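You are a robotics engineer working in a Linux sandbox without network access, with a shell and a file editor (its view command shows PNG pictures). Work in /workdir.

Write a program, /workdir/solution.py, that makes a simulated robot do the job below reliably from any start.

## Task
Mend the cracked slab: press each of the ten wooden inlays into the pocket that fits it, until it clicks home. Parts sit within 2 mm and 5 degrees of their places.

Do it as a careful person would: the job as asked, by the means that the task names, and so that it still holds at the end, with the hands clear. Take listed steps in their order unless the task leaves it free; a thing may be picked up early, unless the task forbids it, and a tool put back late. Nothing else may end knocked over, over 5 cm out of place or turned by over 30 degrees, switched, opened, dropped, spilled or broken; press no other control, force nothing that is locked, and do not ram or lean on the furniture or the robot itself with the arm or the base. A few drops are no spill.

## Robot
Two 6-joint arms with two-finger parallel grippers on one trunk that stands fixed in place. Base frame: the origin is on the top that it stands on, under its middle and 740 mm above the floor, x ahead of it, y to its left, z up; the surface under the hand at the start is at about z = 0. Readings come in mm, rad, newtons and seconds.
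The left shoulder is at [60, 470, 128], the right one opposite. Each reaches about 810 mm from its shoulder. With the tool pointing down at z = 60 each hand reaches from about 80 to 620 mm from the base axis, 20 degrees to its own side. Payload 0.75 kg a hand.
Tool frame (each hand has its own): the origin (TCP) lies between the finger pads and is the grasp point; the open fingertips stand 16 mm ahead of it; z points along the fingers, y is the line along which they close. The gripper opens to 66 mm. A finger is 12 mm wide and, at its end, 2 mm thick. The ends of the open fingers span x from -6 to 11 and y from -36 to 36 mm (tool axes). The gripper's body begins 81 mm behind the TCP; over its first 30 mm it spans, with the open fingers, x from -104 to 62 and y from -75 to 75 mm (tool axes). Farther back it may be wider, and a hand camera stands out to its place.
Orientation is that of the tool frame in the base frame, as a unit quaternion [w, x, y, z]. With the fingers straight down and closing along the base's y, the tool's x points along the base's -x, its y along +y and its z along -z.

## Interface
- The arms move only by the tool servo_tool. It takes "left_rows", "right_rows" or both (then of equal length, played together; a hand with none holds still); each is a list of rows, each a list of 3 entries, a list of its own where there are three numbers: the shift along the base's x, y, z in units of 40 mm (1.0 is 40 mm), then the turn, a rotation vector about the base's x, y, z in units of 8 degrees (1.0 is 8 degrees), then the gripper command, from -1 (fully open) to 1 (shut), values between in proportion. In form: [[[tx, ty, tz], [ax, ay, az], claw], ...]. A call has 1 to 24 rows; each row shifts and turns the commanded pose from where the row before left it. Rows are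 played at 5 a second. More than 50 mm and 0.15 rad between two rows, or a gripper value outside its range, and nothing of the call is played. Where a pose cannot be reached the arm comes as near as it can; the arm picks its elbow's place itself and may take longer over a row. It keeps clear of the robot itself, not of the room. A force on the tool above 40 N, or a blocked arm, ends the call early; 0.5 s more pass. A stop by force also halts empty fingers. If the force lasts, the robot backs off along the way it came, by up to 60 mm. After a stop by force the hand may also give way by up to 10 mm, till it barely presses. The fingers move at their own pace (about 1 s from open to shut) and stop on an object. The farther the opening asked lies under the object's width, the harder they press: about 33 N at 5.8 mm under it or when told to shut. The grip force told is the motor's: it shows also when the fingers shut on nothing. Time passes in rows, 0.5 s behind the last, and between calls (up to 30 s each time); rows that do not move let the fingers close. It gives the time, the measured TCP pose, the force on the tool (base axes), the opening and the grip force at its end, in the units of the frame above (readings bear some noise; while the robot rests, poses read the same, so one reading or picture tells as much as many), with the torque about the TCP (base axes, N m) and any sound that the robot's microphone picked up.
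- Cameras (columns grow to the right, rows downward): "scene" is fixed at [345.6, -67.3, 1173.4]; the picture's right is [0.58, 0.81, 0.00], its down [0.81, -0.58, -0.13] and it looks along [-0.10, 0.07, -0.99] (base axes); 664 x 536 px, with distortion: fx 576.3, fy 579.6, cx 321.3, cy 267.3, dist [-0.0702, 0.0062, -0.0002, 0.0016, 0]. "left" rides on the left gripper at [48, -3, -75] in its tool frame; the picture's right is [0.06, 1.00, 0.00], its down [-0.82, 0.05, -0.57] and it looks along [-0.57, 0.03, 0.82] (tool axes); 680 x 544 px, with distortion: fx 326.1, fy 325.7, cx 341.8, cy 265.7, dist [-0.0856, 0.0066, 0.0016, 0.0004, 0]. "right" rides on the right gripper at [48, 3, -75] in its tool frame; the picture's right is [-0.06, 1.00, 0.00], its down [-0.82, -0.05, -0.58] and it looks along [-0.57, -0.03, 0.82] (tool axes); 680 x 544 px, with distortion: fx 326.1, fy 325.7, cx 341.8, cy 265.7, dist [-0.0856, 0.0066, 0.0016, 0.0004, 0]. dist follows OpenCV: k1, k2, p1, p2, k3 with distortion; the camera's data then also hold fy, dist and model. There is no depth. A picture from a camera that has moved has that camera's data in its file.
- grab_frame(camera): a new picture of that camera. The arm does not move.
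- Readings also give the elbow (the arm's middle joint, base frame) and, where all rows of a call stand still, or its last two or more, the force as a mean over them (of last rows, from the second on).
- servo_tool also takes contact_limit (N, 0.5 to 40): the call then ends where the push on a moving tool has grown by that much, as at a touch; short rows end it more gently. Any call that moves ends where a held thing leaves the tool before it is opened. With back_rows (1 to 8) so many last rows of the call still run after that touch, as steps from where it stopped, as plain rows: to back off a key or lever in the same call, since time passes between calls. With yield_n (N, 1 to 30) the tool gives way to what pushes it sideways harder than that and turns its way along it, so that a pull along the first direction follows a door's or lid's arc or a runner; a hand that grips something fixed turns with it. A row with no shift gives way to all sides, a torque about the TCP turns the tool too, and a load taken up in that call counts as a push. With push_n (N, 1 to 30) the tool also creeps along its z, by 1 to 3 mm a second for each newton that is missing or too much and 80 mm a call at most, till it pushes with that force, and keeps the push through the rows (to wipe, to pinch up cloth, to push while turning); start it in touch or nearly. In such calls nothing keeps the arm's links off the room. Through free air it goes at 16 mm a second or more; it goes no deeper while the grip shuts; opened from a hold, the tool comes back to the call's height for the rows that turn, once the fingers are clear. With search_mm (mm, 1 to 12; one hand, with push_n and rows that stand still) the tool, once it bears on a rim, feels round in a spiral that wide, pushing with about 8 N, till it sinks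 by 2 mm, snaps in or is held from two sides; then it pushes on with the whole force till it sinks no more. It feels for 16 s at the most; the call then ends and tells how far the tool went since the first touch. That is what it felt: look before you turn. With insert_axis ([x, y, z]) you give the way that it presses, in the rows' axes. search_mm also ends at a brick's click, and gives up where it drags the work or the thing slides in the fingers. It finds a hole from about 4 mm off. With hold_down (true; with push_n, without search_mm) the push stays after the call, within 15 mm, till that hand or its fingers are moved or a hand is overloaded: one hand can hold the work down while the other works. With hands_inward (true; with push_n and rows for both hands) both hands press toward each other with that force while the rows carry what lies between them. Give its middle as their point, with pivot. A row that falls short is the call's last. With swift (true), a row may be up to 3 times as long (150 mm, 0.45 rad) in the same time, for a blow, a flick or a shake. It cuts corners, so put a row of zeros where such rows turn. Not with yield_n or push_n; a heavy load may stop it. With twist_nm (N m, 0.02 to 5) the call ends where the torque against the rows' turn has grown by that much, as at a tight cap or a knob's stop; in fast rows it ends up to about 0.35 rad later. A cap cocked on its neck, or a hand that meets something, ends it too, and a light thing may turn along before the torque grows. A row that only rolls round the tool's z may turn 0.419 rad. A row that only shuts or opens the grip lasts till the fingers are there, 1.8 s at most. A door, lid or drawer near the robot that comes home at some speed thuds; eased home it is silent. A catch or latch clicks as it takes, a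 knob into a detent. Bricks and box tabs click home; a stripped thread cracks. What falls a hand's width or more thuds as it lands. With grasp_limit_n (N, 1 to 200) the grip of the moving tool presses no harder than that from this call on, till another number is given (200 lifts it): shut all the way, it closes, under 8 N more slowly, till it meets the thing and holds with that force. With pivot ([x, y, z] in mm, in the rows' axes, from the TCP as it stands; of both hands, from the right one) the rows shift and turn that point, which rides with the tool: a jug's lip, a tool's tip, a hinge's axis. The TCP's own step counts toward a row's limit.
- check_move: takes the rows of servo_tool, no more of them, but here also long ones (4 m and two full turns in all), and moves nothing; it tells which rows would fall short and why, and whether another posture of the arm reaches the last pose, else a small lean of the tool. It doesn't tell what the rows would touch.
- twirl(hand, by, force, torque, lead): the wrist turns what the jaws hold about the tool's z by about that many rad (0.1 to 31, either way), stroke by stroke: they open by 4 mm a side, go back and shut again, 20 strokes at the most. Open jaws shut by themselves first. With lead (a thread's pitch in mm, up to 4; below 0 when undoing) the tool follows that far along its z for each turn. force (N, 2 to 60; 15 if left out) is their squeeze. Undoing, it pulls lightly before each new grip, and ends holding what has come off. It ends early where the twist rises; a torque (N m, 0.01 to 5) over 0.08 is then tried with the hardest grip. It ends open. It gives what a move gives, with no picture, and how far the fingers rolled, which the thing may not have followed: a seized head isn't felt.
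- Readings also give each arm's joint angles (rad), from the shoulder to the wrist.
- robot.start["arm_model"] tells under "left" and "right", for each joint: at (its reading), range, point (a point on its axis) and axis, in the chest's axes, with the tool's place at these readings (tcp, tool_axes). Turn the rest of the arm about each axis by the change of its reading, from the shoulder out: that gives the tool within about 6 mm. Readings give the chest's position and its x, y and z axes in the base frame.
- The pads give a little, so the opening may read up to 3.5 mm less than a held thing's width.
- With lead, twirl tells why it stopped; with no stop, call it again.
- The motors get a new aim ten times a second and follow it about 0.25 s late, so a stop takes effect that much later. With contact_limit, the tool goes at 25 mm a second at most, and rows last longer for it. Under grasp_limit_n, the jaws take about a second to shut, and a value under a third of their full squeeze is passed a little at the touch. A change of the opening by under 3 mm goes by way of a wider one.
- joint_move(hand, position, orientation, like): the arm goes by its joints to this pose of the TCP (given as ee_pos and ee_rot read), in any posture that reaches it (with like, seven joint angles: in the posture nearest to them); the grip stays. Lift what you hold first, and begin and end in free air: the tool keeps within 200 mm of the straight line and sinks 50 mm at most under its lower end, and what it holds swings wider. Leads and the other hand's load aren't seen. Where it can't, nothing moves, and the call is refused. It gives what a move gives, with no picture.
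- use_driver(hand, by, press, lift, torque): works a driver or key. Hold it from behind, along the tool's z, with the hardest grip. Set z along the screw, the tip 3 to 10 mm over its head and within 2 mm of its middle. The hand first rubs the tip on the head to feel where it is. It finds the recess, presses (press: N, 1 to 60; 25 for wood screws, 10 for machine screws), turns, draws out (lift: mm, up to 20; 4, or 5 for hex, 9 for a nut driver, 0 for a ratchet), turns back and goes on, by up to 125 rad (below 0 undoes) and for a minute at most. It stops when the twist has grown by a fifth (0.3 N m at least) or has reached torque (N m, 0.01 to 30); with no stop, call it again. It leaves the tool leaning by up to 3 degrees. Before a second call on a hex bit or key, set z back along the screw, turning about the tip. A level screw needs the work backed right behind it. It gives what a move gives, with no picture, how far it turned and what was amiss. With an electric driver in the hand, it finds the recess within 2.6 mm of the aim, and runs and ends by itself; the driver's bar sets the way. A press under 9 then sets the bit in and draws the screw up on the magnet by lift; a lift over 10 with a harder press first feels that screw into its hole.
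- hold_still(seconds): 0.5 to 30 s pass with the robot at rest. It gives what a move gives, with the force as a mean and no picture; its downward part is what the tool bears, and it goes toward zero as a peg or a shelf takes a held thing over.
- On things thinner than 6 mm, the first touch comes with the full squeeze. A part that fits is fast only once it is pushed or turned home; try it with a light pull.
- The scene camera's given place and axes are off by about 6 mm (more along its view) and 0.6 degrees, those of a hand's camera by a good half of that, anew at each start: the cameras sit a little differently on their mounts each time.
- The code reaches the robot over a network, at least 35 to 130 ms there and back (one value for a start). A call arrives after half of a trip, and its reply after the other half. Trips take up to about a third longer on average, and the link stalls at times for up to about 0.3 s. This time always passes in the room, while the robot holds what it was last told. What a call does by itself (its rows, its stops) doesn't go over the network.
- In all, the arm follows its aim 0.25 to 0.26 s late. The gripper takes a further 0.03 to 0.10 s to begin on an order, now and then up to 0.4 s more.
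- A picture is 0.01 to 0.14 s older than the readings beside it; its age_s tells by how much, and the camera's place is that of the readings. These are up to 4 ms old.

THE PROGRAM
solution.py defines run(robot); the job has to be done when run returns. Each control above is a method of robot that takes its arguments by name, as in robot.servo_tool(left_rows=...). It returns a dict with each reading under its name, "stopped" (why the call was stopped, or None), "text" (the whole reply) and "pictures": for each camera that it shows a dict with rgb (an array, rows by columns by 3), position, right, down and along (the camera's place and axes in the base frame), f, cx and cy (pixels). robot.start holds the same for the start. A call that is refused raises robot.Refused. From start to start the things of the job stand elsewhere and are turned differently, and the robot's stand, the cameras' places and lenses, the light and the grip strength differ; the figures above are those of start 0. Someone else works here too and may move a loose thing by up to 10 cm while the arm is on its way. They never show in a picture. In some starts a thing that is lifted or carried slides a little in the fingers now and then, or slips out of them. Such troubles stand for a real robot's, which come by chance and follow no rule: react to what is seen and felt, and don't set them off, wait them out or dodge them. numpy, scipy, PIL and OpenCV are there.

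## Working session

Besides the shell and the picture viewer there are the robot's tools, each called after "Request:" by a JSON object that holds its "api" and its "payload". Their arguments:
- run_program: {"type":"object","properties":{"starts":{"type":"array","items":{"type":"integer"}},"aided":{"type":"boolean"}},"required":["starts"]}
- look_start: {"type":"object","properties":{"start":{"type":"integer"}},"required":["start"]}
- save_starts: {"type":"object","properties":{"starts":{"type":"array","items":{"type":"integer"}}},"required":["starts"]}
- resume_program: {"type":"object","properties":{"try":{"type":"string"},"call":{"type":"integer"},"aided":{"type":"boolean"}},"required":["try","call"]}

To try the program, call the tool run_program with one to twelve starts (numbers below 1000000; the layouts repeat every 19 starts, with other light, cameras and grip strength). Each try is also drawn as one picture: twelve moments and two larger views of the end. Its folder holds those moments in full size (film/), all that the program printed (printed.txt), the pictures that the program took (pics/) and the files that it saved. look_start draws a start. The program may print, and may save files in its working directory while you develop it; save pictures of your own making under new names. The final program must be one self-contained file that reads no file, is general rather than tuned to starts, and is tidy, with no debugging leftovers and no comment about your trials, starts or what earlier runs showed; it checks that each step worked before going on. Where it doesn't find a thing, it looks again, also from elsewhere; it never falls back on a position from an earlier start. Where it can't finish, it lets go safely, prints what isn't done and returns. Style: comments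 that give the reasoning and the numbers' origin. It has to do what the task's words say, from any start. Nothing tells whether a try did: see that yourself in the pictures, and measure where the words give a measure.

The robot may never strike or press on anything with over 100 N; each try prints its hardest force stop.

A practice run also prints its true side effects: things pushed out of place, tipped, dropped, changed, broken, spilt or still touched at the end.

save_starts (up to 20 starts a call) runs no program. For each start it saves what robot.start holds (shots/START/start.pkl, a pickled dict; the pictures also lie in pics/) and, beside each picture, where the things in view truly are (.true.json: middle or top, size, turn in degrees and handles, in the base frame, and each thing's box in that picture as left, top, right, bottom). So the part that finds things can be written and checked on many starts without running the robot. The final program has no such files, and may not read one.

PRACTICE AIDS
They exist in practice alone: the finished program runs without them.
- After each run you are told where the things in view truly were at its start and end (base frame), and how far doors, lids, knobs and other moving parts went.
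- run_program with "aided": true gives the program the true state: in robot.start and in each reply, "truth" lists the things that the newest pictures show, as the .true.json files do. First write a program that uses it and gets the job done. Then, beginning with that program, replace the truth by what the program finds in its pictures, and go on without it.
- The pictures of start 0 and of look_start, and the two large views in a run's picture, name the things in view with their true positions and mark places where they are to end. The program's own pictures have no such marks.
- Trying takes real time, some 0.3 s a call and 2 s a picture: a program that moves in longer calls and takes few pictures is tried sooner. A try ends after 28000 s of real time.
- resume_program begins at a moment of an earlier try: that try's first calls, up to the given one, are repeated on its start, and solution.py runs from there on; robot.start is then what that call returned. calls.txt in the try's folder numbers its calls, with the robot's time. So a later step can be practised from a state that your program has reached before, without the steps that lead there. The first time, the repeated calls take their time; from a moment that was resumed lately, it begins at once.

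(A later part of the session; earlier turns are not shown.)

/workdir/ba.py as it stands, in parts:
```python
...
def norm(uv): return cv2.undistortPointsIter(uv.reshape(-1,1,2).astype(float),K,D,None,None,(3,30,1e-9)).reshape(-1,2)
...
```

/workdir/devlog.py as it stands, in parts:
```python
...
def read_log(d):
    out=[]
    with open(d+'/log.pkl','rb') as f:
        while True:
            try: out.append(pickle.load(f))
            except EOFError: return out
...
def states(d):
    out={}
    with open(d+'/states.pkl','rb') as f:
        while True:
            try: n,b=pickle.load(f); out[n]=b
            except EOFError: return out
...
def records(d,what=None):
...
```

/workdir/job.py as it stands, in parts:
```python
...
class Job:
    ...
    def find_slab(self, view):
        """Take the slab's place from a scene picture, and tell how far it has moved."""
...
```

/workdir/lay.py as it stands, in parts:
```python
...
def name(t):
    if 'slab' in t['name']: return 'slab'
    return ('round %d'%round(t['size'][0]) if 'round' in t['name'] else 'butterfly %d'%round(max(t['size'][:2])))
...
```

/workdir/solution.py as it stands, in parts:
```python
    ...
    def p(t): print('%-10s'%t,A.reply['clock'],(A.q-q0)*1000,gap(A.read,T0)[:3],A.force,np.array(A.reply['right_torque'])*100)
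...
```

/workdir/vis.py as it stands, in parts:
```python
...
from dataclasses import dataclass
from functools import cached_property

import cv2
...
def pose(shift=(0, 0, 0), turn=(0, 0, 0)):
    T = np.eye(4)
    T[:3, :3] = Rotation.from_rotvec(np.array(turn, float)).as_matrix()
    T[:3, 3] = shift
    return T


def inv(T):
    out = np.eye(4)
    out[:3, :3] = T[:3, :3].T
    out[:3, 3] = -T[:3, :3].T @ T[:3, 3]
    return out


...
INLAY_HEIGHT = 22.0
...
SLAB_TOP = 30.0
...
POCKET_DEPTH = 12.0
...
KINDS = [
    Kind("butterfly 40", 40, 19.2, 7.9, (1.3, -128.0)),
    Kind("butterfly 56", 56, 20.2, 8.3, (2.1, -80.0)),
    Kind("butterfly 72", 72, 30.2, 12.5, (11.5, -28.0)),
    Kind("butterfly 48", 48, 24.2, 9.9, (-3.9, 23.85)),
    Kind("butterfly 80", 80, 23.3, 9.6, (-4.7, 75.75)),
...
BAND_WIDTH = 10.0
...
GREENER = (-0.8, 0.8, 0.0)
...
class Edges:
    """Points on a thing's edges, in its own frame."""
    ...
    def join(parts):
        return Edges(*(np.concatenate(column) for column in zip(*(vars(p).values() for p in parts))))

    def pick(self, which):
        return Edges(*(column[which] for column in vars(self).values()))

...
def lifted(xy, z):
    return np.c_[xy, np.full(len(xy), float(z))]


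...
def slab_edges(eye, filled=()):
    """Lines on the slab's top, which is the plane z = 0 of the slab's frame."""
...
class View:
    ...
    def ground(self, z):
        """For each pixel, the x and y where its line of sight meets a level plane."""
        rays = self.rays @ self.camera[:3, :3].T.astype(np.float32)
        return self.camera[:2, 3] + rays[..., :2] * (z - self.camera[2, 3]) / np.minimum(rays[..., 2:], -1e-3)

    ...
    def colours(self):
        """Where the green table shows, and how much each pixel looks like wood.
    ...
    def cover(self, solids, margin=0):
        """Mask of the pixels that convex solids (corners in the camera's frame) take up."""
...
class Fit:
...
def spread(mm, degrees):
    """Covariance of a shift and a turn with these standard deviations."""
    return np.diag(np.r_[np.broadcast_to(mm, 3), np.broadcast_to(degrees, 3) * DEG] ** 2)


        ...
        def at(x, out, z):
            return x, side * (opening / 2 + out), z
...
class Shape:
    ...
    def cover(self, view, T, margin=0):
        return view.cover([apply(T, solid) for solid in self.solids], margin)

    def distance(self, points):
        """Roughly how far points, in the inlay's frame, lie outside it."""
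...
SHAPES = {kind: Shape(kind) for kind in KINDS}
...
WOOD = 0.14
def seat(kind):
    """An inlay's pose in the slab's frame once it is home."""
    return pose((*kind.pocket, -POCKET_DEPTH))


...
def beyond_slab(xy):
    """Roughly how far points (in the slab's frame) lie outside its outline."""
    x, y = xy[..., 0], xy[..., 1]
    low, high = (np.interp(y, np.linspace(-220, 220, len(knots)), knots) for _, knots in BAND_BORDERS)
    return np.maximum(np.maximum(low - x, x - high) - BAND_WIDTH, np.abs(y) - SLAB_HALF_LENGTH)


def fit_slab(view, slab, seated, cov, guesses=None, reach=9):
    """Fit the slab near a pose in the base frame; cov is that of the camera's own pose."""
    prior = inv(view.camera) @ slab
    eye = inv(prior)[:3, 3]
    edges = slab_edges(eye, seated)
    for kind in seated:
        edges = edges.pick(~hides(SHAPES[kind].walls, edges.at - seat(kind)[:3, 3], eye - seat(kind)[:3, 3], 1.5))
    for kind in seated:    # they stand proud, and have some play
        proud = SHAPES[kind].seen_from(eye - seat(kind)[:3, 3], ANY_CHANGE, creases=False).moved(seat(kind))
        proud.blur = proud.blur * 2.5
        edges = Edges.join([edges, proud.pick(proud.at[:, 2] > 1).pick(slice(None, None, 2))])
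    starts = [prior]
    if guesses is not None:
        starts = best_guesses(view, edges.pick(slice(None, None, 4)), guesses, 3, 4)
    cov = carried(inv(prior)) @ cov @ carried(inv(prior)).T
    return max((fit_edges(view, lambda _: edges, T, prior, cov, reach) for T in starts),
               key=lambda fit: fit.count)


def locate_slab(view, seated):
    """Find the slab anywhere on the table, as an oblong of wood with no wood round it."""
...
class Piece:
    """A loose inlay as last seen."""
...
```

```bash
cd /workdir; sed -n 300,440p vis.py; cat runs/014_start0/printed.txt | head -150
```

```text
        return mask

    def trace(self, edges, T):
        """Pixels of the edge points, and the picture's direction across each edge."""
        pixels = self.project(apply(T, edges.at))
        along = unit(self.project(apply(T, edges.at + 0.1 * edges.along)) - pixels)
        normal = along[:, ::-1] * (1, -1)
        side = self.project(apply(T, edges.at + 0.1 * edges.across)) - pixels
        return pixels, normal * np.where((side * normal).sum(1) < 0, -1, 1)[:, None]

    def seek(self, pixels, normal, mix, reach):
        """Distance along each normal to the edge that shows there, and its contrast."""
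        s = np.arange(-reach - 1.5, reach + 1.6, 0.5)
        t = np.arange(-2, 3.0)
        grid = (pixels[:, None, None] + s[None, :, None, None] * normal[:, None, None]
                + t[None, None, :, None] * (normal[:, ::-1] * (1, -1))[:, None, None])
        grid = grid.reshape(len(pixels), -1, 2).astype(np.float32)
        profile = cv2.remap(self.rgb, grid, None, cv2.INTER_CUBIC, borderMode=cv2.BORDER_REPLICATE)
        profile = profile.reshape(len(pixels), len(s), len(t), 3).mean(2)
        step = profile[:, 4:] - profile[:, :-4]
        slope = np.where(mix.any(1)[:, None], (step * mix[:, None]).sum(2),
                         np.linalg.norm(step, axis=2) / 1.5)
        s = s[3:-3]
        before, here, after = slope[:, :-2], slope[:, 1:-1], slope[:, 2:]
        # Of the peaks, a strong one near the expected place wins.
        merit = np.where((here >= before) & (here > after), here, 0) / (1 + (s / reach) ** 2)
        i, k = np.arange(len(pixels)), merit.argmax(1)
        a, b, c = before[i, k], here[i, k], after[i, k]
        shift = np.clip(0.25 * (a - c) / np.minimum(a - 2 * b + c, -1e-6), -0.25, 0.25)
        return s[k] + shift, np.where(merit[i, k] > 0, b, 0)


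@dataclass
class Fit:
    T: np.ndarray         # the thing's pose in the camera's frame
    share: float          # of the edge points in view, those that lie on an edge
    count: int            # the number of these
    cov: np.ndarray       # of a shift and turn in the thing's own frame


def carried(T):
    """Takes a small shift and turn, given in a frame T, to the frame that T is given in."""
    R = T[:3, :3]
    out = np.zeros((6, 6))
    out[:3, :3] = out[3:, 3:] = R
    out[:3, 3:] = np.cross(T[:3, 3], R.T).T
    return out


def spread(mm, degrees):
    """Covariance of a shift and a turn with these standard deviations."""
    return np.diag(np.r_[np.broadcast_to(mm, 3), np.broadcast_to(degrees, 3) * DEG] ** 2)


def fit_edges(view, edges_at, T, prior, prior_cov, reach, blocked=None):
    """Move a thing from the pose T until its edges lie on those in the picture.

    The edges are sought within so many pixels at first, and ever nearer as the pose
    comes to rest. The prior pose (with its covariance in the thing's frame) decides
    what they leave open.
    """
    prior_info = np.linalg.inv(prior_cov)
    rounds = 0
    while True:
        edges = edges_at(T)
        edges = edges.pick(view.shows(view.project(apply(T, edges.at)), blocked))
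        if len(edges.at) < 8:
            return Fit(T, 0.0, 0, prior_cov)
        stride = len(edges.at) // 300 + 1 if reach > 3 else 1
        edges = edges.pick(slice(None, None, stride))
        pixels, normal = view.trace(edges, T)
        distance, contrast = view.seek(pixels, normal, edges.mix, reach)
        found = pixels + distance[:, None] * normal
        trust = np.clip((contrast - 2.5) / 8, 0, 1)    # grain alone reaches about 3 levels

        def miss(T):
            return ((found - view.project(apply(T, edges.at))) * normal).sum(1)

        for _ in range(3):
            r = miss(T)
            J = np.array([(r - miss(T @ pose(d[:3], d[3:]))) / d.sum()
                          for d in np.diag([1e-2] * 3 + [1e-4] * 3)]).T
            # Neighbouring points share their errors, so each counts as a third.
            scale = np.maximum(edges.blur * 1.5, reach / 4)
            weight = stride * trust / (1 + (r / scale) ** 2) / edges.blur ** 2 / 3
            info = J.T @ (J * weight[:, None]) + prior_info
            step = np.linalg.solve(info, J.T @ (weight * r) + prior_info @ six(inv(T) @ prior))
            T = T @ pose(step[:3], step[3:])
        rounds += 1
        if rounds == 4 or np.percentile(np.abs(miss(T) - distance), 95) < reach / 10:
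            if reach <= 1.5:
                good = (np.abs(miss(T)) < 0.5 + edges.blur) & (trust > 0.1)
                return Fit(T, float(good.mean()), int(good.sum()), np.linalg.inv(info))
            reach, rounds = max(reach * 0.55, 1.5), 0


def best_guesses(view, edges, guesses, blur, keep, blocked=None, weigh=None):
    """Of many poses, those that lay the edges along steps of the right colour."""
    smooth = cv2.GaussianBlur(view.rgb, (0, 0), blur)
    gx, gy = (cv2.Sobel(smooth, cv2.CV_32F, *d, ksize=3) * blur / 8 for d in ((1, 0), (0, 1)))
    h, w = view.blocked.shape
    guesses = np.asarray(guesses)
    signed = edges.mix.any(1)
    scores = []
    for poses in np.array_split(guesses, len(guesses) // 300 + 1):
        pixels = view.project(placed(poses, edges.at))
        normal = unit(view.project(placed(poses, edges.at + edges.along)) - pixels)[..., ::-1] * (1, -1)
        if signed.any():
            side = view.project(placed(poses, edges.at + edges.across)) - pixels
            normal *= np.sign((side * normal).sum(-1, keepdims=True))
        u = np.clip(np.rint(pixels[..., 0]), 0, w - 1).astype(int)
        v = np.clip(np.rint(pixels[..., 1]), 0, h - 1).astype(int)
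        across = gx[v, u] * normal[..., :1] + gy[v, u] * normal[..., 1:]
        along = gx[v, u] * normal[..., 1:] - gy[v, u] * normal[..., :1]
        a = np.where(signed, (across * edges.mix).sum(-1), np.linalg.norm(across, axis=-1))
        b = np.where(signed, np.abs((along * edges.mix).sum(-1)), np.linalg.norm(along, axis=-1))
        weight = view.shows(pixels, blocked) * (1 if weigh is None else weigh(poses))
        scores.append((weight * (a - b) / (np.hypot(a, b) + 4)).sum(1))
    return guesses[np.argsort(-np.concatenate(scores))[:keep]]


def walls_of(corners):
    """The planes that bound a convex solid."""
    return np.unique(ConvexHull(corners).equations.round(6), axis=0)


def hides(solids, points, eye, grow):
    """Which points are hidden from the eye by convex solids (as walls), grown by so much."""
    hidden = np.zeros(len(points), bool)
    for walls in solids:
        depth = points @ walls[:, :3].T + walls[:, 3] - grow
        rate = (eye - points) @ walls[:, :3].T
        t = -depth / np.where(np.abs(rate) < 1e-9, 1e-9, rate)
        hidden |= np.maximum(np.where(rate < 0, t, 0).max(1), 0) < np.where(rate >= 0, t, 1).min(1)
    return hidden


# ---------------------------------------------------------------------------
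# The fingers, as the hand's camera sees them
# ---------------------------------------------------------------------------
TIP = np.array([2.8, 0.0, 16.0])    # the middle between the fingertips, in the tool's frame
bearings 0.60 [298.5   0.1  30.    0.    0.   -0.2] [-122.  -642.1  673.6  646.8]
mount 0.99 [ 1.5  1.6 -3.2  0.2  0.1  0.1]
mount 0.99 [-2.6 -1.4  0.8  0.1 -0.2 -0.1]
  sight left 0.93 754 [-28.5  -4.4  -1.3  -2.4  -2.8  -4.1]
  sight left 0.96 1362 [-2.7  4.3 -0.2  0.3 -0.2 -0.1]
  sight left 0.96 534 [ 0.8  1.2 -0.5 -0.2  0.3  0. ]
  sight left 0.92 759 [ 0.1 -0.7 -1.1  0.1  0.   0. ]
  sight right 0.88 644 [-20.4   0.6  -4.1  -1.8  -3.6   5.7]
  sight right 0.93 1306 [-0.4 -3.5  0.   0.1  0.2  0.1]
  sight right 0.93 462 [ 0.8 -1.7 -0.1  0.3  0.1 -0.1]
  sight right 0.93 716 [-0.9  0.7 -0.1 -0.  -0.1  0. ]
  scene slab 0.96 [ 0.1 -0.   0.5  0.  -0.   0. ]
survey [('butterfly 64', [356.0, 494.0], np.float32(0.93)), ('butterfly 80', [348.0, 395.0], np.float32(0.9)), ('round 30', [137.0, 91.0], np.float32(0.91)), ('butterfly 48', [141.0, 25.0], np.float32(0.9)), ('butterfly 40', [412.0, 291.0], np.float32(0.92)), ('round 22', [97.0, -188.0], np.float32(0.91)), ('butterfly 72', [529.0, 136.0], np.float32(0.91)), ('butterfly 88', [278.0, -307.0], np.float32(0.9)), ('butterfly 56', [217.0, -493.0], np.float32(0.85)), ('round 16', [502.0, -79.0], np.float32(0.96))]
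pick butterfly 64 left 0.0 [356.1 494.4] call 20
  examine butterfly 64 True 0.91 0.85 233 [ 0.7 -0.8 -0.   0.7 -0.5  1.1]
  close 0.89 241 [ 0.4  0.4  0.4 -0.2 -0.6 -0.1] [ 0.7  1.1 -2.4  0.1 -0.1  0.1]
      settled 0 [ 0.5  0.1  0.3 -0.   0.  -0.1]
  shut 12.8 11.2
  held 1.00 124 [ 0.9 -0.   0.7 -0.2 -0.4  0. ]
deliver butterfly 64 0.0 13.8
  held 0.94 118 [ 0.2 -0.  -0.5  1.1 -2.5  0.2]
  slab 0.90 359 [ 0.1  0.1  0.  -0.1  0.   0. ]
  held 0.89 110 [ 3.8 -0.2  0.8 -0.7 -6.9  0. ]
  slab 0.91 331 [ 0.2  0.1  0.3  0.   0.  -0. ]
      unsettled [-0.3 -0.1 -0.7 -0.3  1.  -0.2]
  hover [ 0.8  0.2  3.6  0.3 -1.   0.2]
  down [ 3.  -0.4 -5.9 -0.1 -0.6  0.2] [-0.9  0.4  3.3]
  push 12 [  2.6  -0.6 -11.9  -0.3  -0.5   0.3] [ 0.9  0.7 13.8] False
    #44 76.9  ['heard: snap']
  push 20 [  2.4  -0.8 -13.   -0.7  -0.8   0.3] [-2.9  4.4 22.5] True
  released [-3.7 -2.1 18.8]
pick butterfly 80 left 0.0 [349.6 392.7] call 46
  examine butterfly 80 True 0.92 0.97 292 [-1.2  1.6  0.2  1.3  0.5  0.1]
  close 0.87 258 [ 0.6  0.2  0.5  0.4 -0.2  0. ] [-2.6  0.5 -0.3  0.1 -0.1  0.2]
      settled 2 [-0.7 -0.9  0.3  0.1 -0.1 -0.5]
  shut 10.1 9.6
  held 1.00 131 [-0.   0.2  0.7  0.4 -0.4 -0. ]
deliver butterfly 80 0.0 13.8
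  held 0.86 73 [ 1.  -0.8 -0.2 -1.3 -5.5  0.3]
  slab 0.86 402 [ 0.2  0.5  0.1 -0.   0.1  0. ]
  held 0.99 83 [ 0.4  0.1 -2.5  0.6  1.8 -0.3]
  slab 0.86 331 [-0.  -0.2  0.1 -0.   0.  -0. ]
      settled 5 [ 0.2 -0.3 -0.1  0.  -0.7  0.2]
  hover [-0.7  0.3  3.1 -0.   0.7 -0.2]
  down [ 2.  -0.2 -4.6 -0.5 -0.2 -0. ] [ 1.9 -1.6  2.5]
    #68 106.4  ['heard: snap']
  push 12 [  1.2  -0.6 -15.3  -0.9  -0.6  -0.1] [ 2.1 -1.1 14.1] True
  released [-6.2  2.2 20.8]
pick butterfly 48 left 0.1 [141.2  24.6] call 70
  examine butterfly 48 True 0.90 1.00 226 [ 1.8 -0.9 -0.5  0.5 -0.4 -0.1]
  close 0.98 221 [ 0.8  0.1 -0.2  0.5 -0.5  0.1] [-0.   2.4  2.2  0.2 -0.   0.2]
      settled 0 [-0.3 -0.2  0.3 -0.1  0.1 -0.2]
  shut 12.3 9.9
  held 1.00 105 [-0.6  0.1  0.5  0.3 -0.5 -0. ]
deliver butterfly 48 0.0 13.9
  held 0.99 104 [ 0.  -0.   0.  -0.2 -0.   0.1]
  slab 0.92 431 [ 0.8 -0.2 -0.1  0.1  0.1 -0. ]
  held 1.00 105 [-0.  -0.1  0.1 -0.  -0.1 -0.2]
  slab 0.85 286 [ 0.1  0.4 -0.2 -0.1 -0.1 -0. ]
      unsettled [-0.2  0.2  1.6  0.1 -0.4  0.1]
  hover [ 0.   0.3  1.4  0.1 -0.4 -0.1]
  down [ 0.7 -0.6 -7.   0.1 -0.  -0. ] [-1.2  0.3  1.7]
    #94 142.3  ['heard: snap']
  push 12 [ -0.4  -0.8 -11.9   0.2   0.2  -0.1] [-1.   2.6 13.7] True
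  released [ 4.  -3.4 20.7]
pick round 22 right 0.0 [  96.6 -188.3] call 96
  examine round 22 True 0.93 1.00 144 [ 1.2  1.2  3.6 -0.  -1.2 -2.7]
  close 1.00 144 [ 0.4  0.2 -1.3 -0.2 -1.4 -0.7] [ 1.  -0.4  0.5 -0.  -0.6 -0.4]
      settled 0 [ 0.6  1.   0.2 -0.1  0.3 -0.4]
  shut 20.4 22
  held 0.98 82 [ 1.3  0.2 -1.7  0.5  3.9  0. ]
deliver round 22 0.0 15.7
  held 0.96 82 [-0.  -0.  -0.3 -0.4  0.6  0.1]
  slab 0.83 253 [-0.1  0.1  0.1 -0.   0.  -0. ]
  held 0.98 83 [-0.1 -0.   0.3  0.4  0.  -0. ]
  slab 0.84 200 [ 0.1  0.   0.   0.2 -0.1  0. ]
      settled 1 [-0.4  0.4 -0.9  0.2 -0.1 -0.5]
  hover [ 0.3 -0.5  3.9 -0.2  0.1  0.5]
  down [ 0.3  0.2 -8.5  0.2 -0.   0.3] [0.9 1.1 2. ]
    #113 169.8  ['heard: snap']
  released [-5.  -1.2 32. ]
pick butterfly 56 right 0.0 [ 216.8 -493.1] call 115
  examine butterfly 56 True 0.90 1.00 232 [ 0.7  0.2 -0.6  0.2 -0.2 -0.4]
  close 0.90 207 [ 0.3  0.3  0.2 -0.2 -0.3  0.1] [-0.3  0.  -3.2  0.4  0.8  0.4]
      settled 1 [ 0.6 -0.4  0.3 -0.2  0.  -0.3]
  shut 9.5 8.3
  held 1.00 99 [ 0.7 -0.   0.3 -0.  -0.6 -0.2]
deliver butterfly 56 0.0 14.1
  held 0.99 98 [-0.2 -0.   0.2 -0.2  0.4  0. ]
  slab 0.88 324 [-0.3  0.4 -0.  -0.  -0.   0. ]
  held 0.97 96 [-0.  -0.   0.3  0.1 -0.2 -0.2]
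  slab 0.88 279 [-0.1 -0.2  0.1  0.1 -0.   0.1]
      unsettled [ 0.3 -0.5  2.2  0.1 -0.4  0.2]
  hover [-0.5  0.5  0.8 -0.1  0.4 -0.2]
  down [ 0.3 -0.4 -6.6  0.3 -0.3 -0.1] [1.5 2.2 2.6]
    #139 201.1  ['heard: snap']
  push 12 [  0.    0.1 -12.1   0.2  -0.2   0. ] [ 0.2 -1.3 13.5] True
  released [-4.9 -3.7 19.7]
pick round 30 right 0.6 [136.9  90.6] call 141
  examine round 30 True 0.90 0.99 138 [ 1.7 -1.4  0.9 -1.1  0.1  3.4]
  close 0.98 135 [ 0.2 -0.1  0.3 -0.6  0.2  4.2] [-0.5 -0.5 -3.6 -0.6 -0.4  0.4]
      settled 0 [ 0.6  0.9 -1.  -0.4 -0.1 -0.1]
  shut 28.3 30
  held 0.94 104 [-1.   0.3 -1.7  0.6 -0.7  0.5]
deliver round 30 0.0 16.1
    #152 227.1 stopped in row 10 (right hand): the held thing left the tool; the commanded pose is now the measured one []
Trouble: stopped in row 10 (right hand): the held thing left the tool; the commanded pose is now the measured one
  scene slab 0.92 [ 0.  -0.  -0.5  0.   0.  -0. ]
survey [('butterfly 40', [414.0, 290.0], np.float32(0.86)), ('butterfly 72', [529.0, 136.0], np.float32(0.91)), ('butterfly 88', [278.0, -307.0], np.float32(0.9)), ('round 16', [501.0, -79.0], np.float32(0.96))]
pick round 16 right 2.8 [501.5 -78.9] call 155
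  examine round 16 True 0.86 0.93 126 [-0.2 -0.9 -0.4 -1.   2.1 -1.3]
  close 0.91 128 [-0.2  0.1 -0.2 -0.   0.2  1.6] [-0.6 -0.7 -0.9  0.1 -0.2  0.2]
      unsettled [ 0.9  0.3  2.9  0.5 -0.3  0.2]
  shut 14.5 16
  held 1.00 75 [-1.5 -0.   2.8  0.  -0.4  0.3]
deliver round 16 0.3 11.7
  held 0.56 49 [-4.1 -1.3  3.4 -1.   7.1  0. ]
  slab 0.82 293 [-0.1  0.4  0.5 -0.1 -0.1  0. ]
  held 0.82 70 [ 4.1  1.3 -1.7  1.1 -9.7 -0.3]
  slab 0.90 284 [-0.4 -0.5 -1.3 -0.2  0.   0.1]
      unsettled [-0.5 -0.5  0.3  0.  -0.6 -0.5]
  hover [-0.5 -0.3  2.6 -0.4 -0.5  0.5]
  down [-0.7 -0.9 -5.6 -0.2  0.4  0.6] [1.1 3.8 2.8]
  push 12 [-1.4 -1.2 -8.7 -0.3  0.7 -0.1] [ -7.1 -10.   14.5] False
  push 20 [-3.4 -1.8 -9.1 -0.3  0.9 -0.1] [ -9.1 -14.1  20.5] False
  push 30 [-11.2  -3.3  -8.9  -0.4   2.3   0. ] [-12.6 -19.1  25.7] False
  released [-5.8 -4.3  3.6]
pick butterfly 72 left 4.1 [529.3 136. ] call 188
  examine butterfly 72 True 0.91 0.98 287 [ 1.8  1.4 -0.2  0.  -0.7  1.5]
  close 0.98 284 [-0.3 -0.1  0.3  0.1 -0.5  0. ] [ 1.2  0.2  3.6 -0.3 -0.3  0. ]
      unsettled [-2.   0.5 -2.3  1.1  0.8 -0.2]
  shut 13.9 12.5
  held 0.99 136 [-0.9  0.4 -1.9  1.   0.9  0.5]
deliver butterfly 72 0.6 16.2
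  held 0.99 136 [-0.   0.  -0.   0.1  0.1  0. ]
  slab 0.78 404 [ 5.1  7.  -0.4  0.2  0.1  1. ]
  held 0.84 115 [-0.  -0.   1.7 -0.1 -2.2 -0.1]
  slab 0.68 201 [ 0.4  0.2 -0.   0.1  0.1  0. ]
      settled 3 [-0.  -0.2  0.   0.1  0.6  0.1]
  hover [ 0.3  0.1  3.  -0.1 -0.6 -0.1]
  down [ 0.5 -0.2 -5.6 -0.2 -0.1  0. ] [ 0.5 -0.6  3. ]
    #213 312.6  ['heard: snap']
  push 12 [  0.   -0.3 -10.8  -0.3  -0.1  -0.1] [-4.5  4.2 14. ] True
  released [ 2.3 -0.6 26.1]
pick butterfly 40 left 9.0 [413.6 289.6] call 215
  examine butterfly 40 True 0.86 0.94 159 [-1.7  1.3 -0.2  0.1  0.3 -2.1]
  close 0.91 176 [ 0.5  0.1  0.5  0.6  0.  -0.1] [-2.8  0.7  1.9  0.1  0.3  0.1]
      settled 1 [ 0.5 -1.3 -0.6  0.4  0.3  0.3]
  shut 10.1 7.9
  held 1.00 88 [-0.4  0.1 -0.3  0.3 -0.8 -0.2]
```

```bash
cd /workdir; sed -n 440,470p vis.py; sed -n 150,260p runs/014_start0/printed.txt; ls runs/014_start0 runs/014_start0/film; cat solution.py | head -60
```

```text
TIP = np.array([2.8, 0.0, 16.0])    # the middle between the fingertips, in the tool's frame


def finger_edges(opening):
    """Each finger's three straight borders, fitted to pictures at two openings."""
    parts = []
    for side in (-1, 1):
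        def at(x, out, z):
            return x, side * (opening / 2 + out), z
        parts += [Edges.line(at(7.65, 2.4, 16), at(15.9, 18.9, -24), (0, 0, 1), BRIGHTER, 2.5),
                  Edges.line(at(7.65, 0, 16), at(-2.1, 0, 16), (0, -side, 0), BRIGHTER, 0.7, 2.0),
                  Edges.line(at(-2.1, 0, 16), at(-20.5, 5.1, -34), (0, -side, 0), BRIGHTER, 3.0, 2.5)]
    return Edges.join(parts)


def finger_solids(opening):
    """Convex hulls round the fingers and their roots, in the tool's frame."""
    blade = [(7.65, 0, 16), (7.65, 2.4, 16), (-2.1, 0, 16), (-2.1, 2.4, 16),
             (22.5, 32, -56), (22.5, 4, -56), (-32, 8.3, -65), (-32, 35, -65)]
    root = [(x, y, z) for x, z in ((24, -40), (31, -52), (31, -72), (-32, -72)) for y in (5, 45)]
    return [(np.array(solid) + (0, opening / 2, 0)) * (1, side, 1)
            for solid in (blade, root) for side in (-1, 1)]


def find_mount(view, nominal, opening):
    """The camera's true pose on the hand, from where the fingers show."""
    edges = finger_edges(opening)
    shifts = itertools.product(np.arange(-12, 12.1, 2), repeat=3)
    guesses = best_guesses(view, edges, [inv(nominal) @ pose(s) for s in shifts], 3, 3)
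    at_camera = carried(pose(nominal[:3, 3]))
    cov = at_camera @ spread(3.5, 0.3) @ at_camera.T
  held 1.00 88 [-0.4  0.1 -0.3  0.3 -0.8 -0.2]
deliver butterfly 40 inf 14.8
  set down [-0.5 -0.8 -1.1 -0.4 -0.2  0.3] [0.6 0.5 5.7]
pick butterfly 40 right 0.0 [138.2  35.4] call 228
  examine butterfly 40 True 0.88 0.82 160 [-1.4  1.  -0.5  0.6 -0.9 -0.3]
  close 0.91 175 [ 0.   0.3  0.3  0.7 -0.3  0.4] [-0.5  1.1 -0.2  0.4  0.1  0.3]
      settled 2 [ 0.6  0.5 -0.2 -0.  -0.1 -0. ]
  shut 10.3 7.9
  held 1.00 84 [ 1.7 -0.2  0.5 -0.5 -1.  -0.7]
deliver butterfly 40 0.0 13.9
  held 1.00 86 [-1.6  0.1  0.2  0.2  1.7  0.4]
  slab 0.94 219 [ 6.4  6.6 -0.1  0.1 -0.1  0.9]
  held 0.98 84 [ 0.  -0.1  0.1 -0.1 -0.2 -0.2]
  slab 0.96 236 [-0.1 -0.2 -0.1 -0.1  0.  -0. ]
    #246 359.3 stopped in row 2 (right hand): the force on the tool passed its limit at 40 N (the readings are from after the stop); the commanded pose is now the measured one []
Trouble: stopped in row 2 (right hand): the force on the tool passed its limit at 40 N (the readings are from after the stop); the commanded pose is now the measured one
  scene slab 0.90 [ 4.9  6.  -0.5  0.2 -0.1  0.8]
survey [('butterfly 88', [278.0, -307.0], np.float32(0.89))]
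deliver butterfly 40 0.0 13.7
  held 0.99 83 [-0.7  0.   3.3  0.   1.6 -0.1]
  slab 0.82 236 [-0.2 -0.5  0.2  0.2  0.  -0. ]
  held 0.99 83 [-0.  -0.1  0.  -0.4 -0.3 -0. ]
  slab 0.75 189 [-0.2  0.2  0.   0.  -0.  -0. ]
      unsettled [ 0.1  0.5  1.4 -0.5 -0.5  0.2]
  hover [ 0.3  0.2  1.6 -0.5 -0.5 -0.2]
  down [-0.2 -1.  -1.  -0.6  0.1 -0.3] [-1.  -3.7 10.7]
  held 1.00 84 [ 0.  -0.  -0.1  0.1  0.3  0.1]
  slab 0.71 142 [-0.3  0.1 -0.4 -0.  -0.  -0. ]
  rim [-0.4 -0.9 -0.7 -0.4  0.4 -0.2]
      settled 6 [-0.1  0.1  1.   0.1  0.5 -0.5]
  hover [-0.3  0.1  2.   0.1  0.5  0.5]
  down [ 0.  -1.6 -2.7 -0.7  0.4 -0.1] [-0.8 -0.2  5.3]
  push 12 [-0.5 -1.5 -4.6 -0.7  0.5 -0.1] [-3.3 -3.5 13. ] False
    #274 396.0  ['heard: pop']
  push 20 [-0.9 -1.9 -5.6 -0.9  0.6 -0.1] [-4.3 -5.7 21.5] False
  push 30 [-0.8 -2.3 -6.4 -1.3  0.8 -0.2] [-7.1 -7.6 31. ] False
  released [ 1.6  2.4 12.9]
pick butterfly 88 right 9.0 [ 278.  -306.7] call 277
  examine butterfly 88 True 0.92 0.98 238 [ 0.4 -0.2  1.3 -0.2 -0.  -1.7]
  close 0.92 316 [-0.4  0.6 -0.7  0.   0.3 -0.1] [-1.3 -0.2  0.6  0.2 -0.1  0.3]
      settled 0 [-0.7 -0.4  1.   0.1 -0.3 -0.2]
  shut 14.0 12.8
  held 0.98 152 [ 1.3 -0.   0.7 -0.1 -0.6 -0.5]
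deliver butterfly 88 inf 13.8
  set down [ 1.6  0.2  0.2 -0.4 -0.2 -0.1] [ 2.3  1.3 12.6]
pick butterfly 88 left 0.0 [140.3 -36.5] call 289
  examine butterfly 88 True 0.92 0.94 324 [ 0.  -0.3 -1.6  0.5 -0.5  0.1]
  close 0.99 239 [0.1 0.2 0.7 1.2 0.7 0. ] [ 5.   2.3  1.8 -0.1  0.1  0.4]
      settled 1 [ 0.1  0.3  0.5 -0.1 -0.2  0.2]
  shut 13.9 12.8
  held 1.00 157 [-0.   0.   3.7 -0.1 -0.6  0.2]
deliver butterfly 88 0.0 10.8
  held 0.89 138 [ 0.3  0.  -0.2  0.1  0.1 -0. ]
  slab 0.98 208 [-1.1  6.7  0.  -0.1  0.3  1.1]
  held 0.89 139 [ 0.1 -0.5  0.1 -1.6 -0.2  0. ]
  slab 0.93 146 [ 0.4  0.1 -0.1 -0.2 -0.4 -0.1]
      settled 3 [ 0.4  0.1 -0.2  0.4 -0.3  0. ]
  hover [-0.6 -0.3  3.2 -0.4  0.3  0. ]
  down [ 0.2 -0.2 -5.8 -0.2 -0.1  0. ] [ 1.2 -0.1  2.5]
  push 12 [  0.1  -0.1 -10.1  -0.4  -0.3   0.1] [ 0.5  1.5 15.8] False
  push 20 [  0.1  -0.2 -10.1  -0.7  -0.5   0.1] [-4.2  3.7 21.7] False
  push 30 [  0.2  -0.1 -10.1  -0.9  -0.8   0.1] [-5.1  7.1 32.1] False
  released [-2.9  3.9 15. ]
Trouble: no inlay within reach
  scene slab 0.82 [ 2.   6.  -4.1  0.2 -0.1  1. ]
survey []
Trouble: no inlay within reach
  scene slab 0.82 [-0.2  0.3 -3.9  0.   0.   0. ]
survey []
Trouble: no inlay within reach
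  scene slab 0.82 [-0.2  0.3 -3.9  0.   0.   0. ]
survey []
Trouble: no inlay within reach
  scene slab 0.82 [-0.2  0.3 -4.   0.   0.  -0. ]
survey []
Trouble: no inlay within reach
  scene slab 0.82 [-0.1  0.3 -3.9  0.   0.   0. ]
survey []
Trouble: no inlay within reach
  scene slab 0.82 [-0.2  0.3 -4.   0.   0.  -0. ]
survey []
Not done: ['butterfly 40', 'butterfly 88', 'round 30', 'round 16']
runs/014_start0:
calls.txt
film
film.png
log.pkl
pics
printed.txt
records.pkl
solution.py
states.pkl

runs/014_start0/film:
00_0s.png
01_28s.png
02_65s.png
03_88s.png
04_130s.png
05_164s.png
06_227s.png
07_271s.png
08_362s.png
09_449s.png
10_457s.png
11_457s.png
import sys; sys.path.insert(0,'/workdir')
from job import *
from devlog import *
def hand(xyz,yaw=0,tilt=0,roll=0): return pose(xyz,(0,0,yaw*DEG))@pose(turn=(roll*DEG,tilt*DEG,0))@DOWN
def run(robot):
    robot=Spy(robot)
    L,A=Arm(robot,'left'),Arm(robot,'right')
    L.go(hand((300,400,250)))
    A.go(hand((310,-60,130))); A.go(hand((310,-60,90))); q0=A.q.copy(); T0=A.read
    def p(t): print('%-10s'%t,A.reply['clock'],(A.q-q0)*1000,gap(A.read,T0)[:3],A.force,np.array(A.reply['right_torque'])*100)
    for i in range(4): A.take(robot.hold_still(seconds=0.7)); p('hold')
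    for i in range(8): A.stay(1); p('stay1')
    for i in range(4): A.take(robot.hold_still(seconds=0.7)); p('hold')
    for i in range(5): A.stay(6); p('stay6')
    for i in range(6): A.stay(1,grip=(30,50)[i%2]); p('grip')
    for d in [1]*14+[-1]*14: A.play([shifted(A.aim,(0,0,d))]*2); p('z%+d'%d)
    for d in [1]*8+[-1]*8: A.play([shifted(A.aim,(d,0,0))]*2); p('x%+d'%d)
```

```bash
cd /workdir; ls runs/014_start0/pics | grep png | tr '\n' ' '; cat > t5.py <<'E'
from job import *
from devlog import *
L=read_log('runs/014_start0')
P={n:r['pictures'] for n,name,kw,r in L if name=='grab_frame'}
print(list(P))
ns=[n for n in P if n>236]
ims=[]
for n in [ns[1],ns[2],[n for n in P if 'scene' in P[n]][1],[n for n in P if 'scene' in P[n]][-1]]:
    (c,p),=P[n].items(); im=np.asarray(p['rgb'])[...,::-1]
    if c=='scene': im=cv2.resize(im[140:412,170:510],None,fx=2,fy=2,interpolation=cv2.INTER_CUBIC)
    ims.append(im)
cv2.imwrite('v/a.png',np.vstack([np.hstack(ims[:2]),np.hstack(ims[2:])]))
E
python t5.py
```

```text
000_left.png 000_right.png 000_scene.png 004_left.png 007_left.png 009_left.png 012_left.png 016_right.png 018_right.png 021_right.png 024_right.png 026_scene.png 028_left.png 031_left.png 035_left.png 038_left.png 040_left.png 060_left.png 062_left.png 069_left.png 072_left.png 074_left.png 088_left.png 091_left.png 095_left.png 099_left.png 101_left.png 122_right.png 124_right.png 128_right.png 131_right.png 133_right.png 141_right.png 143_right.png 149_right.png 151_right.png 153_right.png 171_right.png 174_right.png 178_right.png 184_scene.png 187_right.png 189_right.png 199_right.png 201_right.png 203_right.png 225_left.png 227_left.png 236_left.png 238_left.png 241_left.png 251_left.png 254_left.png 259_left.png 267_right.png 269_right.png 275_right.png 277_right.png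 280_right.png 285_scene.png 288_right.png 290_right.png 301_right.png 318_right.png 320_right.png 324_right.png 332_left.png 334_left.png 339_left.png 341_left.png 343_left.png 357_scene.png 358_scene.png 359_scene.png 360_scene.png 361_scene.png 362_scene.png [3, 5, 7, 9, 12, 14, 16, 18, 20, 22, 24, 28, 30, 32, 48, 50, 56, 58, 60, 72, 74, 78, 81, 83, 100, 102, 106, 108, 110, 117, 119, 124, 126, 128, 144, 146, 150, 155, 158, 160, 169, 171, 173, 192, 194, 203, 205, 207, 217, 219, 224, 231, 233, 239, 241, 243, 248, 251, 253, 263, 279, 281, 285, 292, 294, 299, 301, 303, 316, 317, 318, 319, 320, 321]
```

View /workdir/v/a.png

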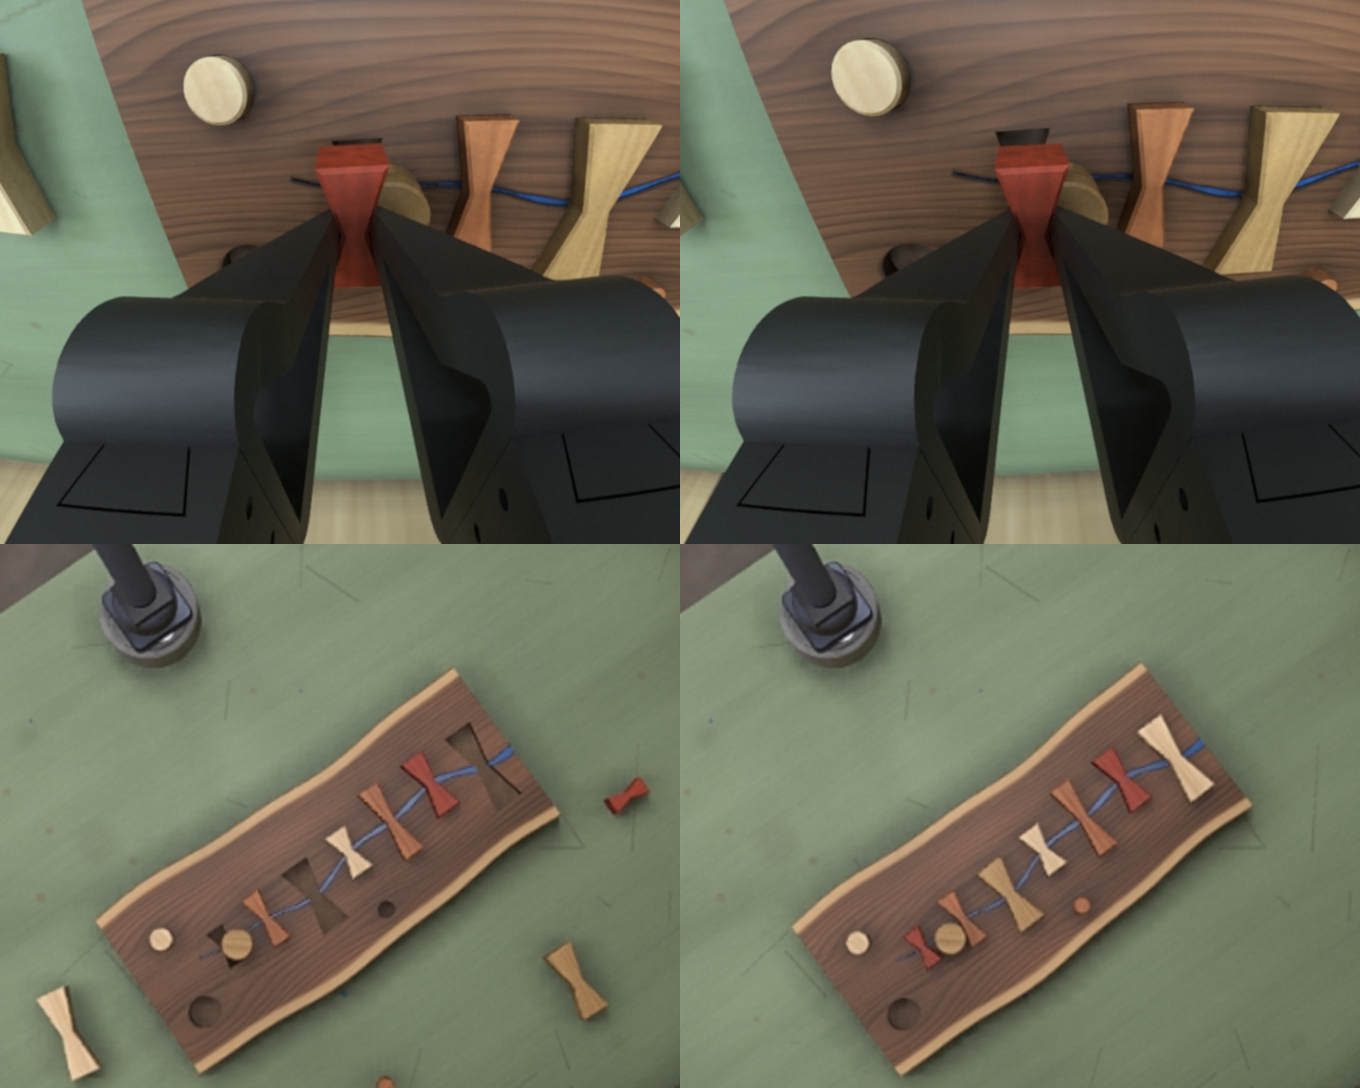

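```bash
cd /workdir; mkdir -p bak; cp vis.py arm.py plan.py job.py bak/; python - <<'E'
import re
# ---------------- vis
s=open('vis.py').read()
s=s.replace('''from functools import cached_property
''','''from functools import cached_property, lru_cache
''')
s=s.replace('''def fit_slab(view, slab, seated, cov, guesses=None, reach=9):
    """Fit the slab near a pose in the base frame; cov is that of the camera's own pose."""
    prior = inv(view.camera) @ slab
    eye = inv(prior)[:3, 3]
    edges = slab_edges(eye, seated)
''','''@lru_cache(maxsize=1)
def height_map(filled):
    """Heights above the table, at every mm from -250 to 250 in the slab's frame."""
    grid = lifted(np.indices((501, 501)).reshape(2, -1).T - 250, INLAY_HEIGHT / 2)
    heights = np.where(beyond_slab(grid) < 0, SLAB_TOP, 0)
    for kind in KINDS:
        inside = SHAPES[kind].distance(grid - (*kind.pocket, 0)) < 1
        heights[inside] += INLAY_HEIGHT * (kind in filled) - POCKET_DEPTH
    return heights.reshape(501, 501)


def edges_on_slab(eye, seated):
    """The slab's own lines and those of the inlays in it, as far as an eye sees them."""
    edges = slab_edges(eye, seated)
''')
s=s.replace('''        edges = Edges.join([edges, proud.pick(proud.at[:, 2] > 1).pick(slice(None, None, 2))])
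    starts = [prior]
''','''        edges = Edges.join([edges, proud.pick(proud.at[:, 2] > 1).pick(slice(None, None, 2))])
    return edges


def fit_slab(view, slab, seated, cov, guesses=None, reach=9):
    """Fit the slab near a pose in the base frame; cov is that of the camera's own pose."""
    prior = inv(view.camera) @ slab
    edges = edges_on_slab(inv(prior)[:3, 3], seated)
    starts = [prior]
''')
s+='''

def find_strays(view, slab, known):
    """Middles of the patches of wood, on the slab or against it, that no known inlay explains.

    With the slab's dark heartwood as white balance, twice the red less the blue is
    1.6 or more on all four woods of the inlays, and stays under 1.3 on the slab.
    """
    beyond = [beyond_slab((view.ground(z) - slab[:2, 3]) @ slab[:2, :2]) for z in (0, SLAB_TOP / 2, SLAB_TOP)]
    pixel = np.linalg.norm(view.camera[2, 3] - SLAB_TOP) / view.focal[0]    # mm
    free = view.blocked == 0
    for piece in known:
        free &= SHAPES[piece.kind].cover(view, inv(view.camera) @ piece.T, int(2.5 / pixel) + 1) == 0
    heart = free & (beyond[2] < -BAND_WIDTH - 3)
    odd = free & (view.colours[1] > WOOD) & (np.min(beyond, 0) > 4) & (np.min(beyond, 0) < 45)
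    if heart.any():
        smooth = cv2.GaussianBlur(view.rgb, (0, 0), 1 / pixel) + 4
        odd |= heart & ((smooth / np.median(smooth[heart], 0)) @ (2, 0, -1) > 1.4)
    odd = cv2.morphologyEx(np.uint8(odd), cv2.MORPH_OPEN, np.ones((int(3 / pixel) + 1,) * 2))
    count, labels = cv2.connectedComponents(cv2.dilate(odd, np.ones((int(20 / pixel),) * 2)))
    blobs = sorted(((labels == label) & (odd > 0) for label in range(1, count)), key=lambda blob: -blob.sum())
    on_slab, on_table = view.ground(SLAB_TOP + INLAY_HEIGHT / 2), view.ground(INLAY_HEIGHT / 2)
    return [(on_slab if heart[blob].any() else on_table)[blob].mean(0) for blob in blobs if blob.sum() * pixel ** 2 > 30]
'''
open('vis.py','w').write(s)
E
cat > t5.py <<'E'
from job import *
from devlog import *
L=read_log('runs/014_start0')
P={n:r['pictures'] for n,name,kw,r in L if name=='grab_frame'}
S=states('runs/014_start0')
ns=sorted(S)
KN={k.name[0]+k.name[-2:]:k for k in KINDS}
for n,f in ((24,''),(155,'b64 b80 b48 r22 b56'),(248,'b64 b80 b48 r22 b56 r16 b72'),(316,'b64 b80 b48 r22 b56 r16 b72 b40 b88')):
    job=pickle.loads(S[min(m for m in ns if m>=min(n,ns[-1]))]); v=View(P[n]['scene']); job.room.seated=[KN[k] for k in f.split()]; job.find_slab(v)
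    known=[Piece(k,job.room.slab@seat(k),1,True) for k in job.room.seated]+job.room.loose
    print(n,find_strays(v,job.room.slab,known))
for r in records('runs/014_start0',['held']):
    v=r['view']; 
    if r['mix']==GREENER: continue
    v.blocked|=SHAPES[r['kind']].cover(v,r['fit'].T,8)
    seated=r['seated']+[KN['r16']]*(r['n']>190)+[KN['b40']]*(r['n']>280)
    slab=v.camera@fit_slab(v,r['slab'],seated,spread(5,1),reach=20).T
    t=time.time(); st=find_strays(v,slab,[Piece(k,slab@seat(k),1,True) for k in seated]); print(r['n'],st,'%.1f'%(time.time()-t))
E
python t5.py
```

```text
Traceback (most recent call last):
  File "/workdir/t5.py", line 9, in <module>
    job=pickle.loads(S[min(m for m in ns if m>=min(n,ns[-1]))]); v=View(P[n]['scene']); job.room.seated=[KN[k] for k in f.split()]; job.find_slab(v)
                                                                        ~~~~^^^^^^^^^
KeyError: 'scene'
```

```bash
cd /workdir; python - <<'E'
from devlog import *
L=read_log('runs/014_start0')
print([n for n,name,kw,r in L if name=='grab_frame' and kw['camera']=='scene'])
print([r['text'] for n,name,kw,r in L if name=='grab_frame'][3])
print(L[44][3]['text'])
E
sed -i "s/((24,'')/((22,'')/" t5.py; python t5.py
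```

```text
[20, 155, 248, 316, 317, 318, 319, 320, 321]
taken
clock: 76.9
left_ee_pos: [314.1, 138.0, 48.6]
left_ee_rot: [-0.107, -0.036, 0.994, 0.005]
left_wrist_force: [-2.9, 4.4, 22.5]
left_mean force: [-1.38, 3.46, 19.96]
left_torque: [0.44, -0.28, -0.05]
left_gripper_width: 12.9
left_grasp_force: 32.3
left_joint angles: [0.841, 0.421, 0.0, 1.613, 0.168, 1.258, 0.848]
left_elbow: [178.2, 338.0, 377.9]
right_ee_pos: [288.7, -457.7, 272.4]
right_ee_rot: [-0.019, 0.043, 0.998, 0.038]
right_wrist_force: [0.9, 0.4, -0.5]
right_mean force: [0.85, 0.66, -0.27]
right_torque: [0.03, 0.0, -0.06]
right_gripper_width: 66.0
right_grasp_force: 0.0
right_joint angles: [-0.014, -0.396, 0.0, 1.822, 0.08, 1.754, 0.084]
right_elbow: [-1.1, -469.2, 428.2]
left joints allow a turn about the tool's z of: [3.84, -2.094]
chest position: [-0.0, 0.2, 127.8]
chest axes: [[1.0, 0.0, 0.0002], [0.0, 1.0, 0.0001], [-0.0002, -0.0001, 1.0]]
heard: snapTraceback (most recent call last):
  File "/workdir/t5.py", line 9, in <module>
    job=pickle.loads(S[min(m for m in ns if m>=min(n,ns[-1]))]); v=View(P[n]['scene']); job.room.seated=[KN[k] for k in f.split()]; job.find_slab(v)
                                                                        ~~~~^^^^^^^^^
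KeyError: 'scene'
```

```bash
cd /workdir; sed -i "s/((22,'')/((20,'')/" t5.py; python t5.py
```

```text
  scene slab 0.96 [ 0.  -0.   0.5  0.  -0.   0. ]
20 [array([217.7,  -1.1]), array([384.5,  -4.2])]
  scene slab 0.92 [-0.   0.  -0.5  0.   0.  -0. ]
155 [array([384.5,  -3.3]), array([217.8,  -1.2]), array([ 307., -117.])]
  scene slab 0.93 [-0.   0.1 -0.3  0.1  0.   0. ]
248 [array([389.4,   1.8]), array([222.8,   3.7]), array([ 317.4, -105. ])]
  scene slab 0.94 [-0.1  0.8 -1.5  0.   0.  -0. ]
316 [array([391.5,   9.4]), array([224.8,   7.7]), array([321.1, -88.9])]
30 [] 0.3
32 [] 0.1
58 [] 0.1
60 [] 0.1
81 [array([329.5, 148.6]), array([228.4,  23.2])] 0.1
83 [array([344.6, -60.5]), array([336.7, 114.6]), array([231.8,  20.7]), array([286. , 144.4])] 0.1
108 [array([ 208.9, -136.7])] 0.1
110 [array([ 208.4, -143.6])] 0.1
126 [array([375.8, -80.9])] 0.1
128 [] 0.1
171 [array([382.6,  46.1])] 0.1
173 [array([383.8,  36. ])] 0.1
205 [array([ 332.3, -124.5])] 0.1
207 [array([ 310.1, -116.5])] 0.1
241 [array([ 377.6, -122.4])] 0.1
243 [array([251.9, -23.6]), array([ 376.9, -116.9])] 0.1
251 [array([363.1, -50.8]), array([317.9, -98.9]), array([271.4, -28.8]), array([ 228.2, -132.3])] 0.1
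253 [array([361.5, -55. ]), array([319., -97.]), array([ 229.2, -127.7])] 0.1
263 [array([360.3, -57. ]), array([320.2, -94.4])] 0.1
301 [] 0.1
303 [] 0.1
```

```bash
cd /workdir; python - <<'E'
s=open('vis.py').read()
s=s.replace("    count, labels = cv2.connectedComponents(cv2.dilate(odd,","    view.odd = odd  # dev\n    count, labels = cv2.connectedComponents(cv2.dilate(odd,")
open('vis.py','w').write(s)
s=open('t5.py').read()
s=s.replace("ns=sorted(S)","""ns=sorted(S); ims=[]
def show(v,scene=False):
    im=v.rgb[...,::-1].astype('u1').copy(); im[v.odd>0]=(255,0,255)
    ims.append(cv2.resize(im[140:412,170:510],None,fx=2,fy=2,interpolation=cv2.INTER_NEAREST) if scene else im)""")
s=s.replace("known))\n","known))\n    if n==155: show(v,1)\n")
s+="    if r['n'] in(83,108,171,243,251): show(v)\ncv2.imwrite('v/a.png',np.vstack([np.hstack(ims[:3]),np.hstack(ims[3:])]))\n"
open('t5.py','w').write(s)
E
python t5.py >/dev/null
```

```text
(no output)
```

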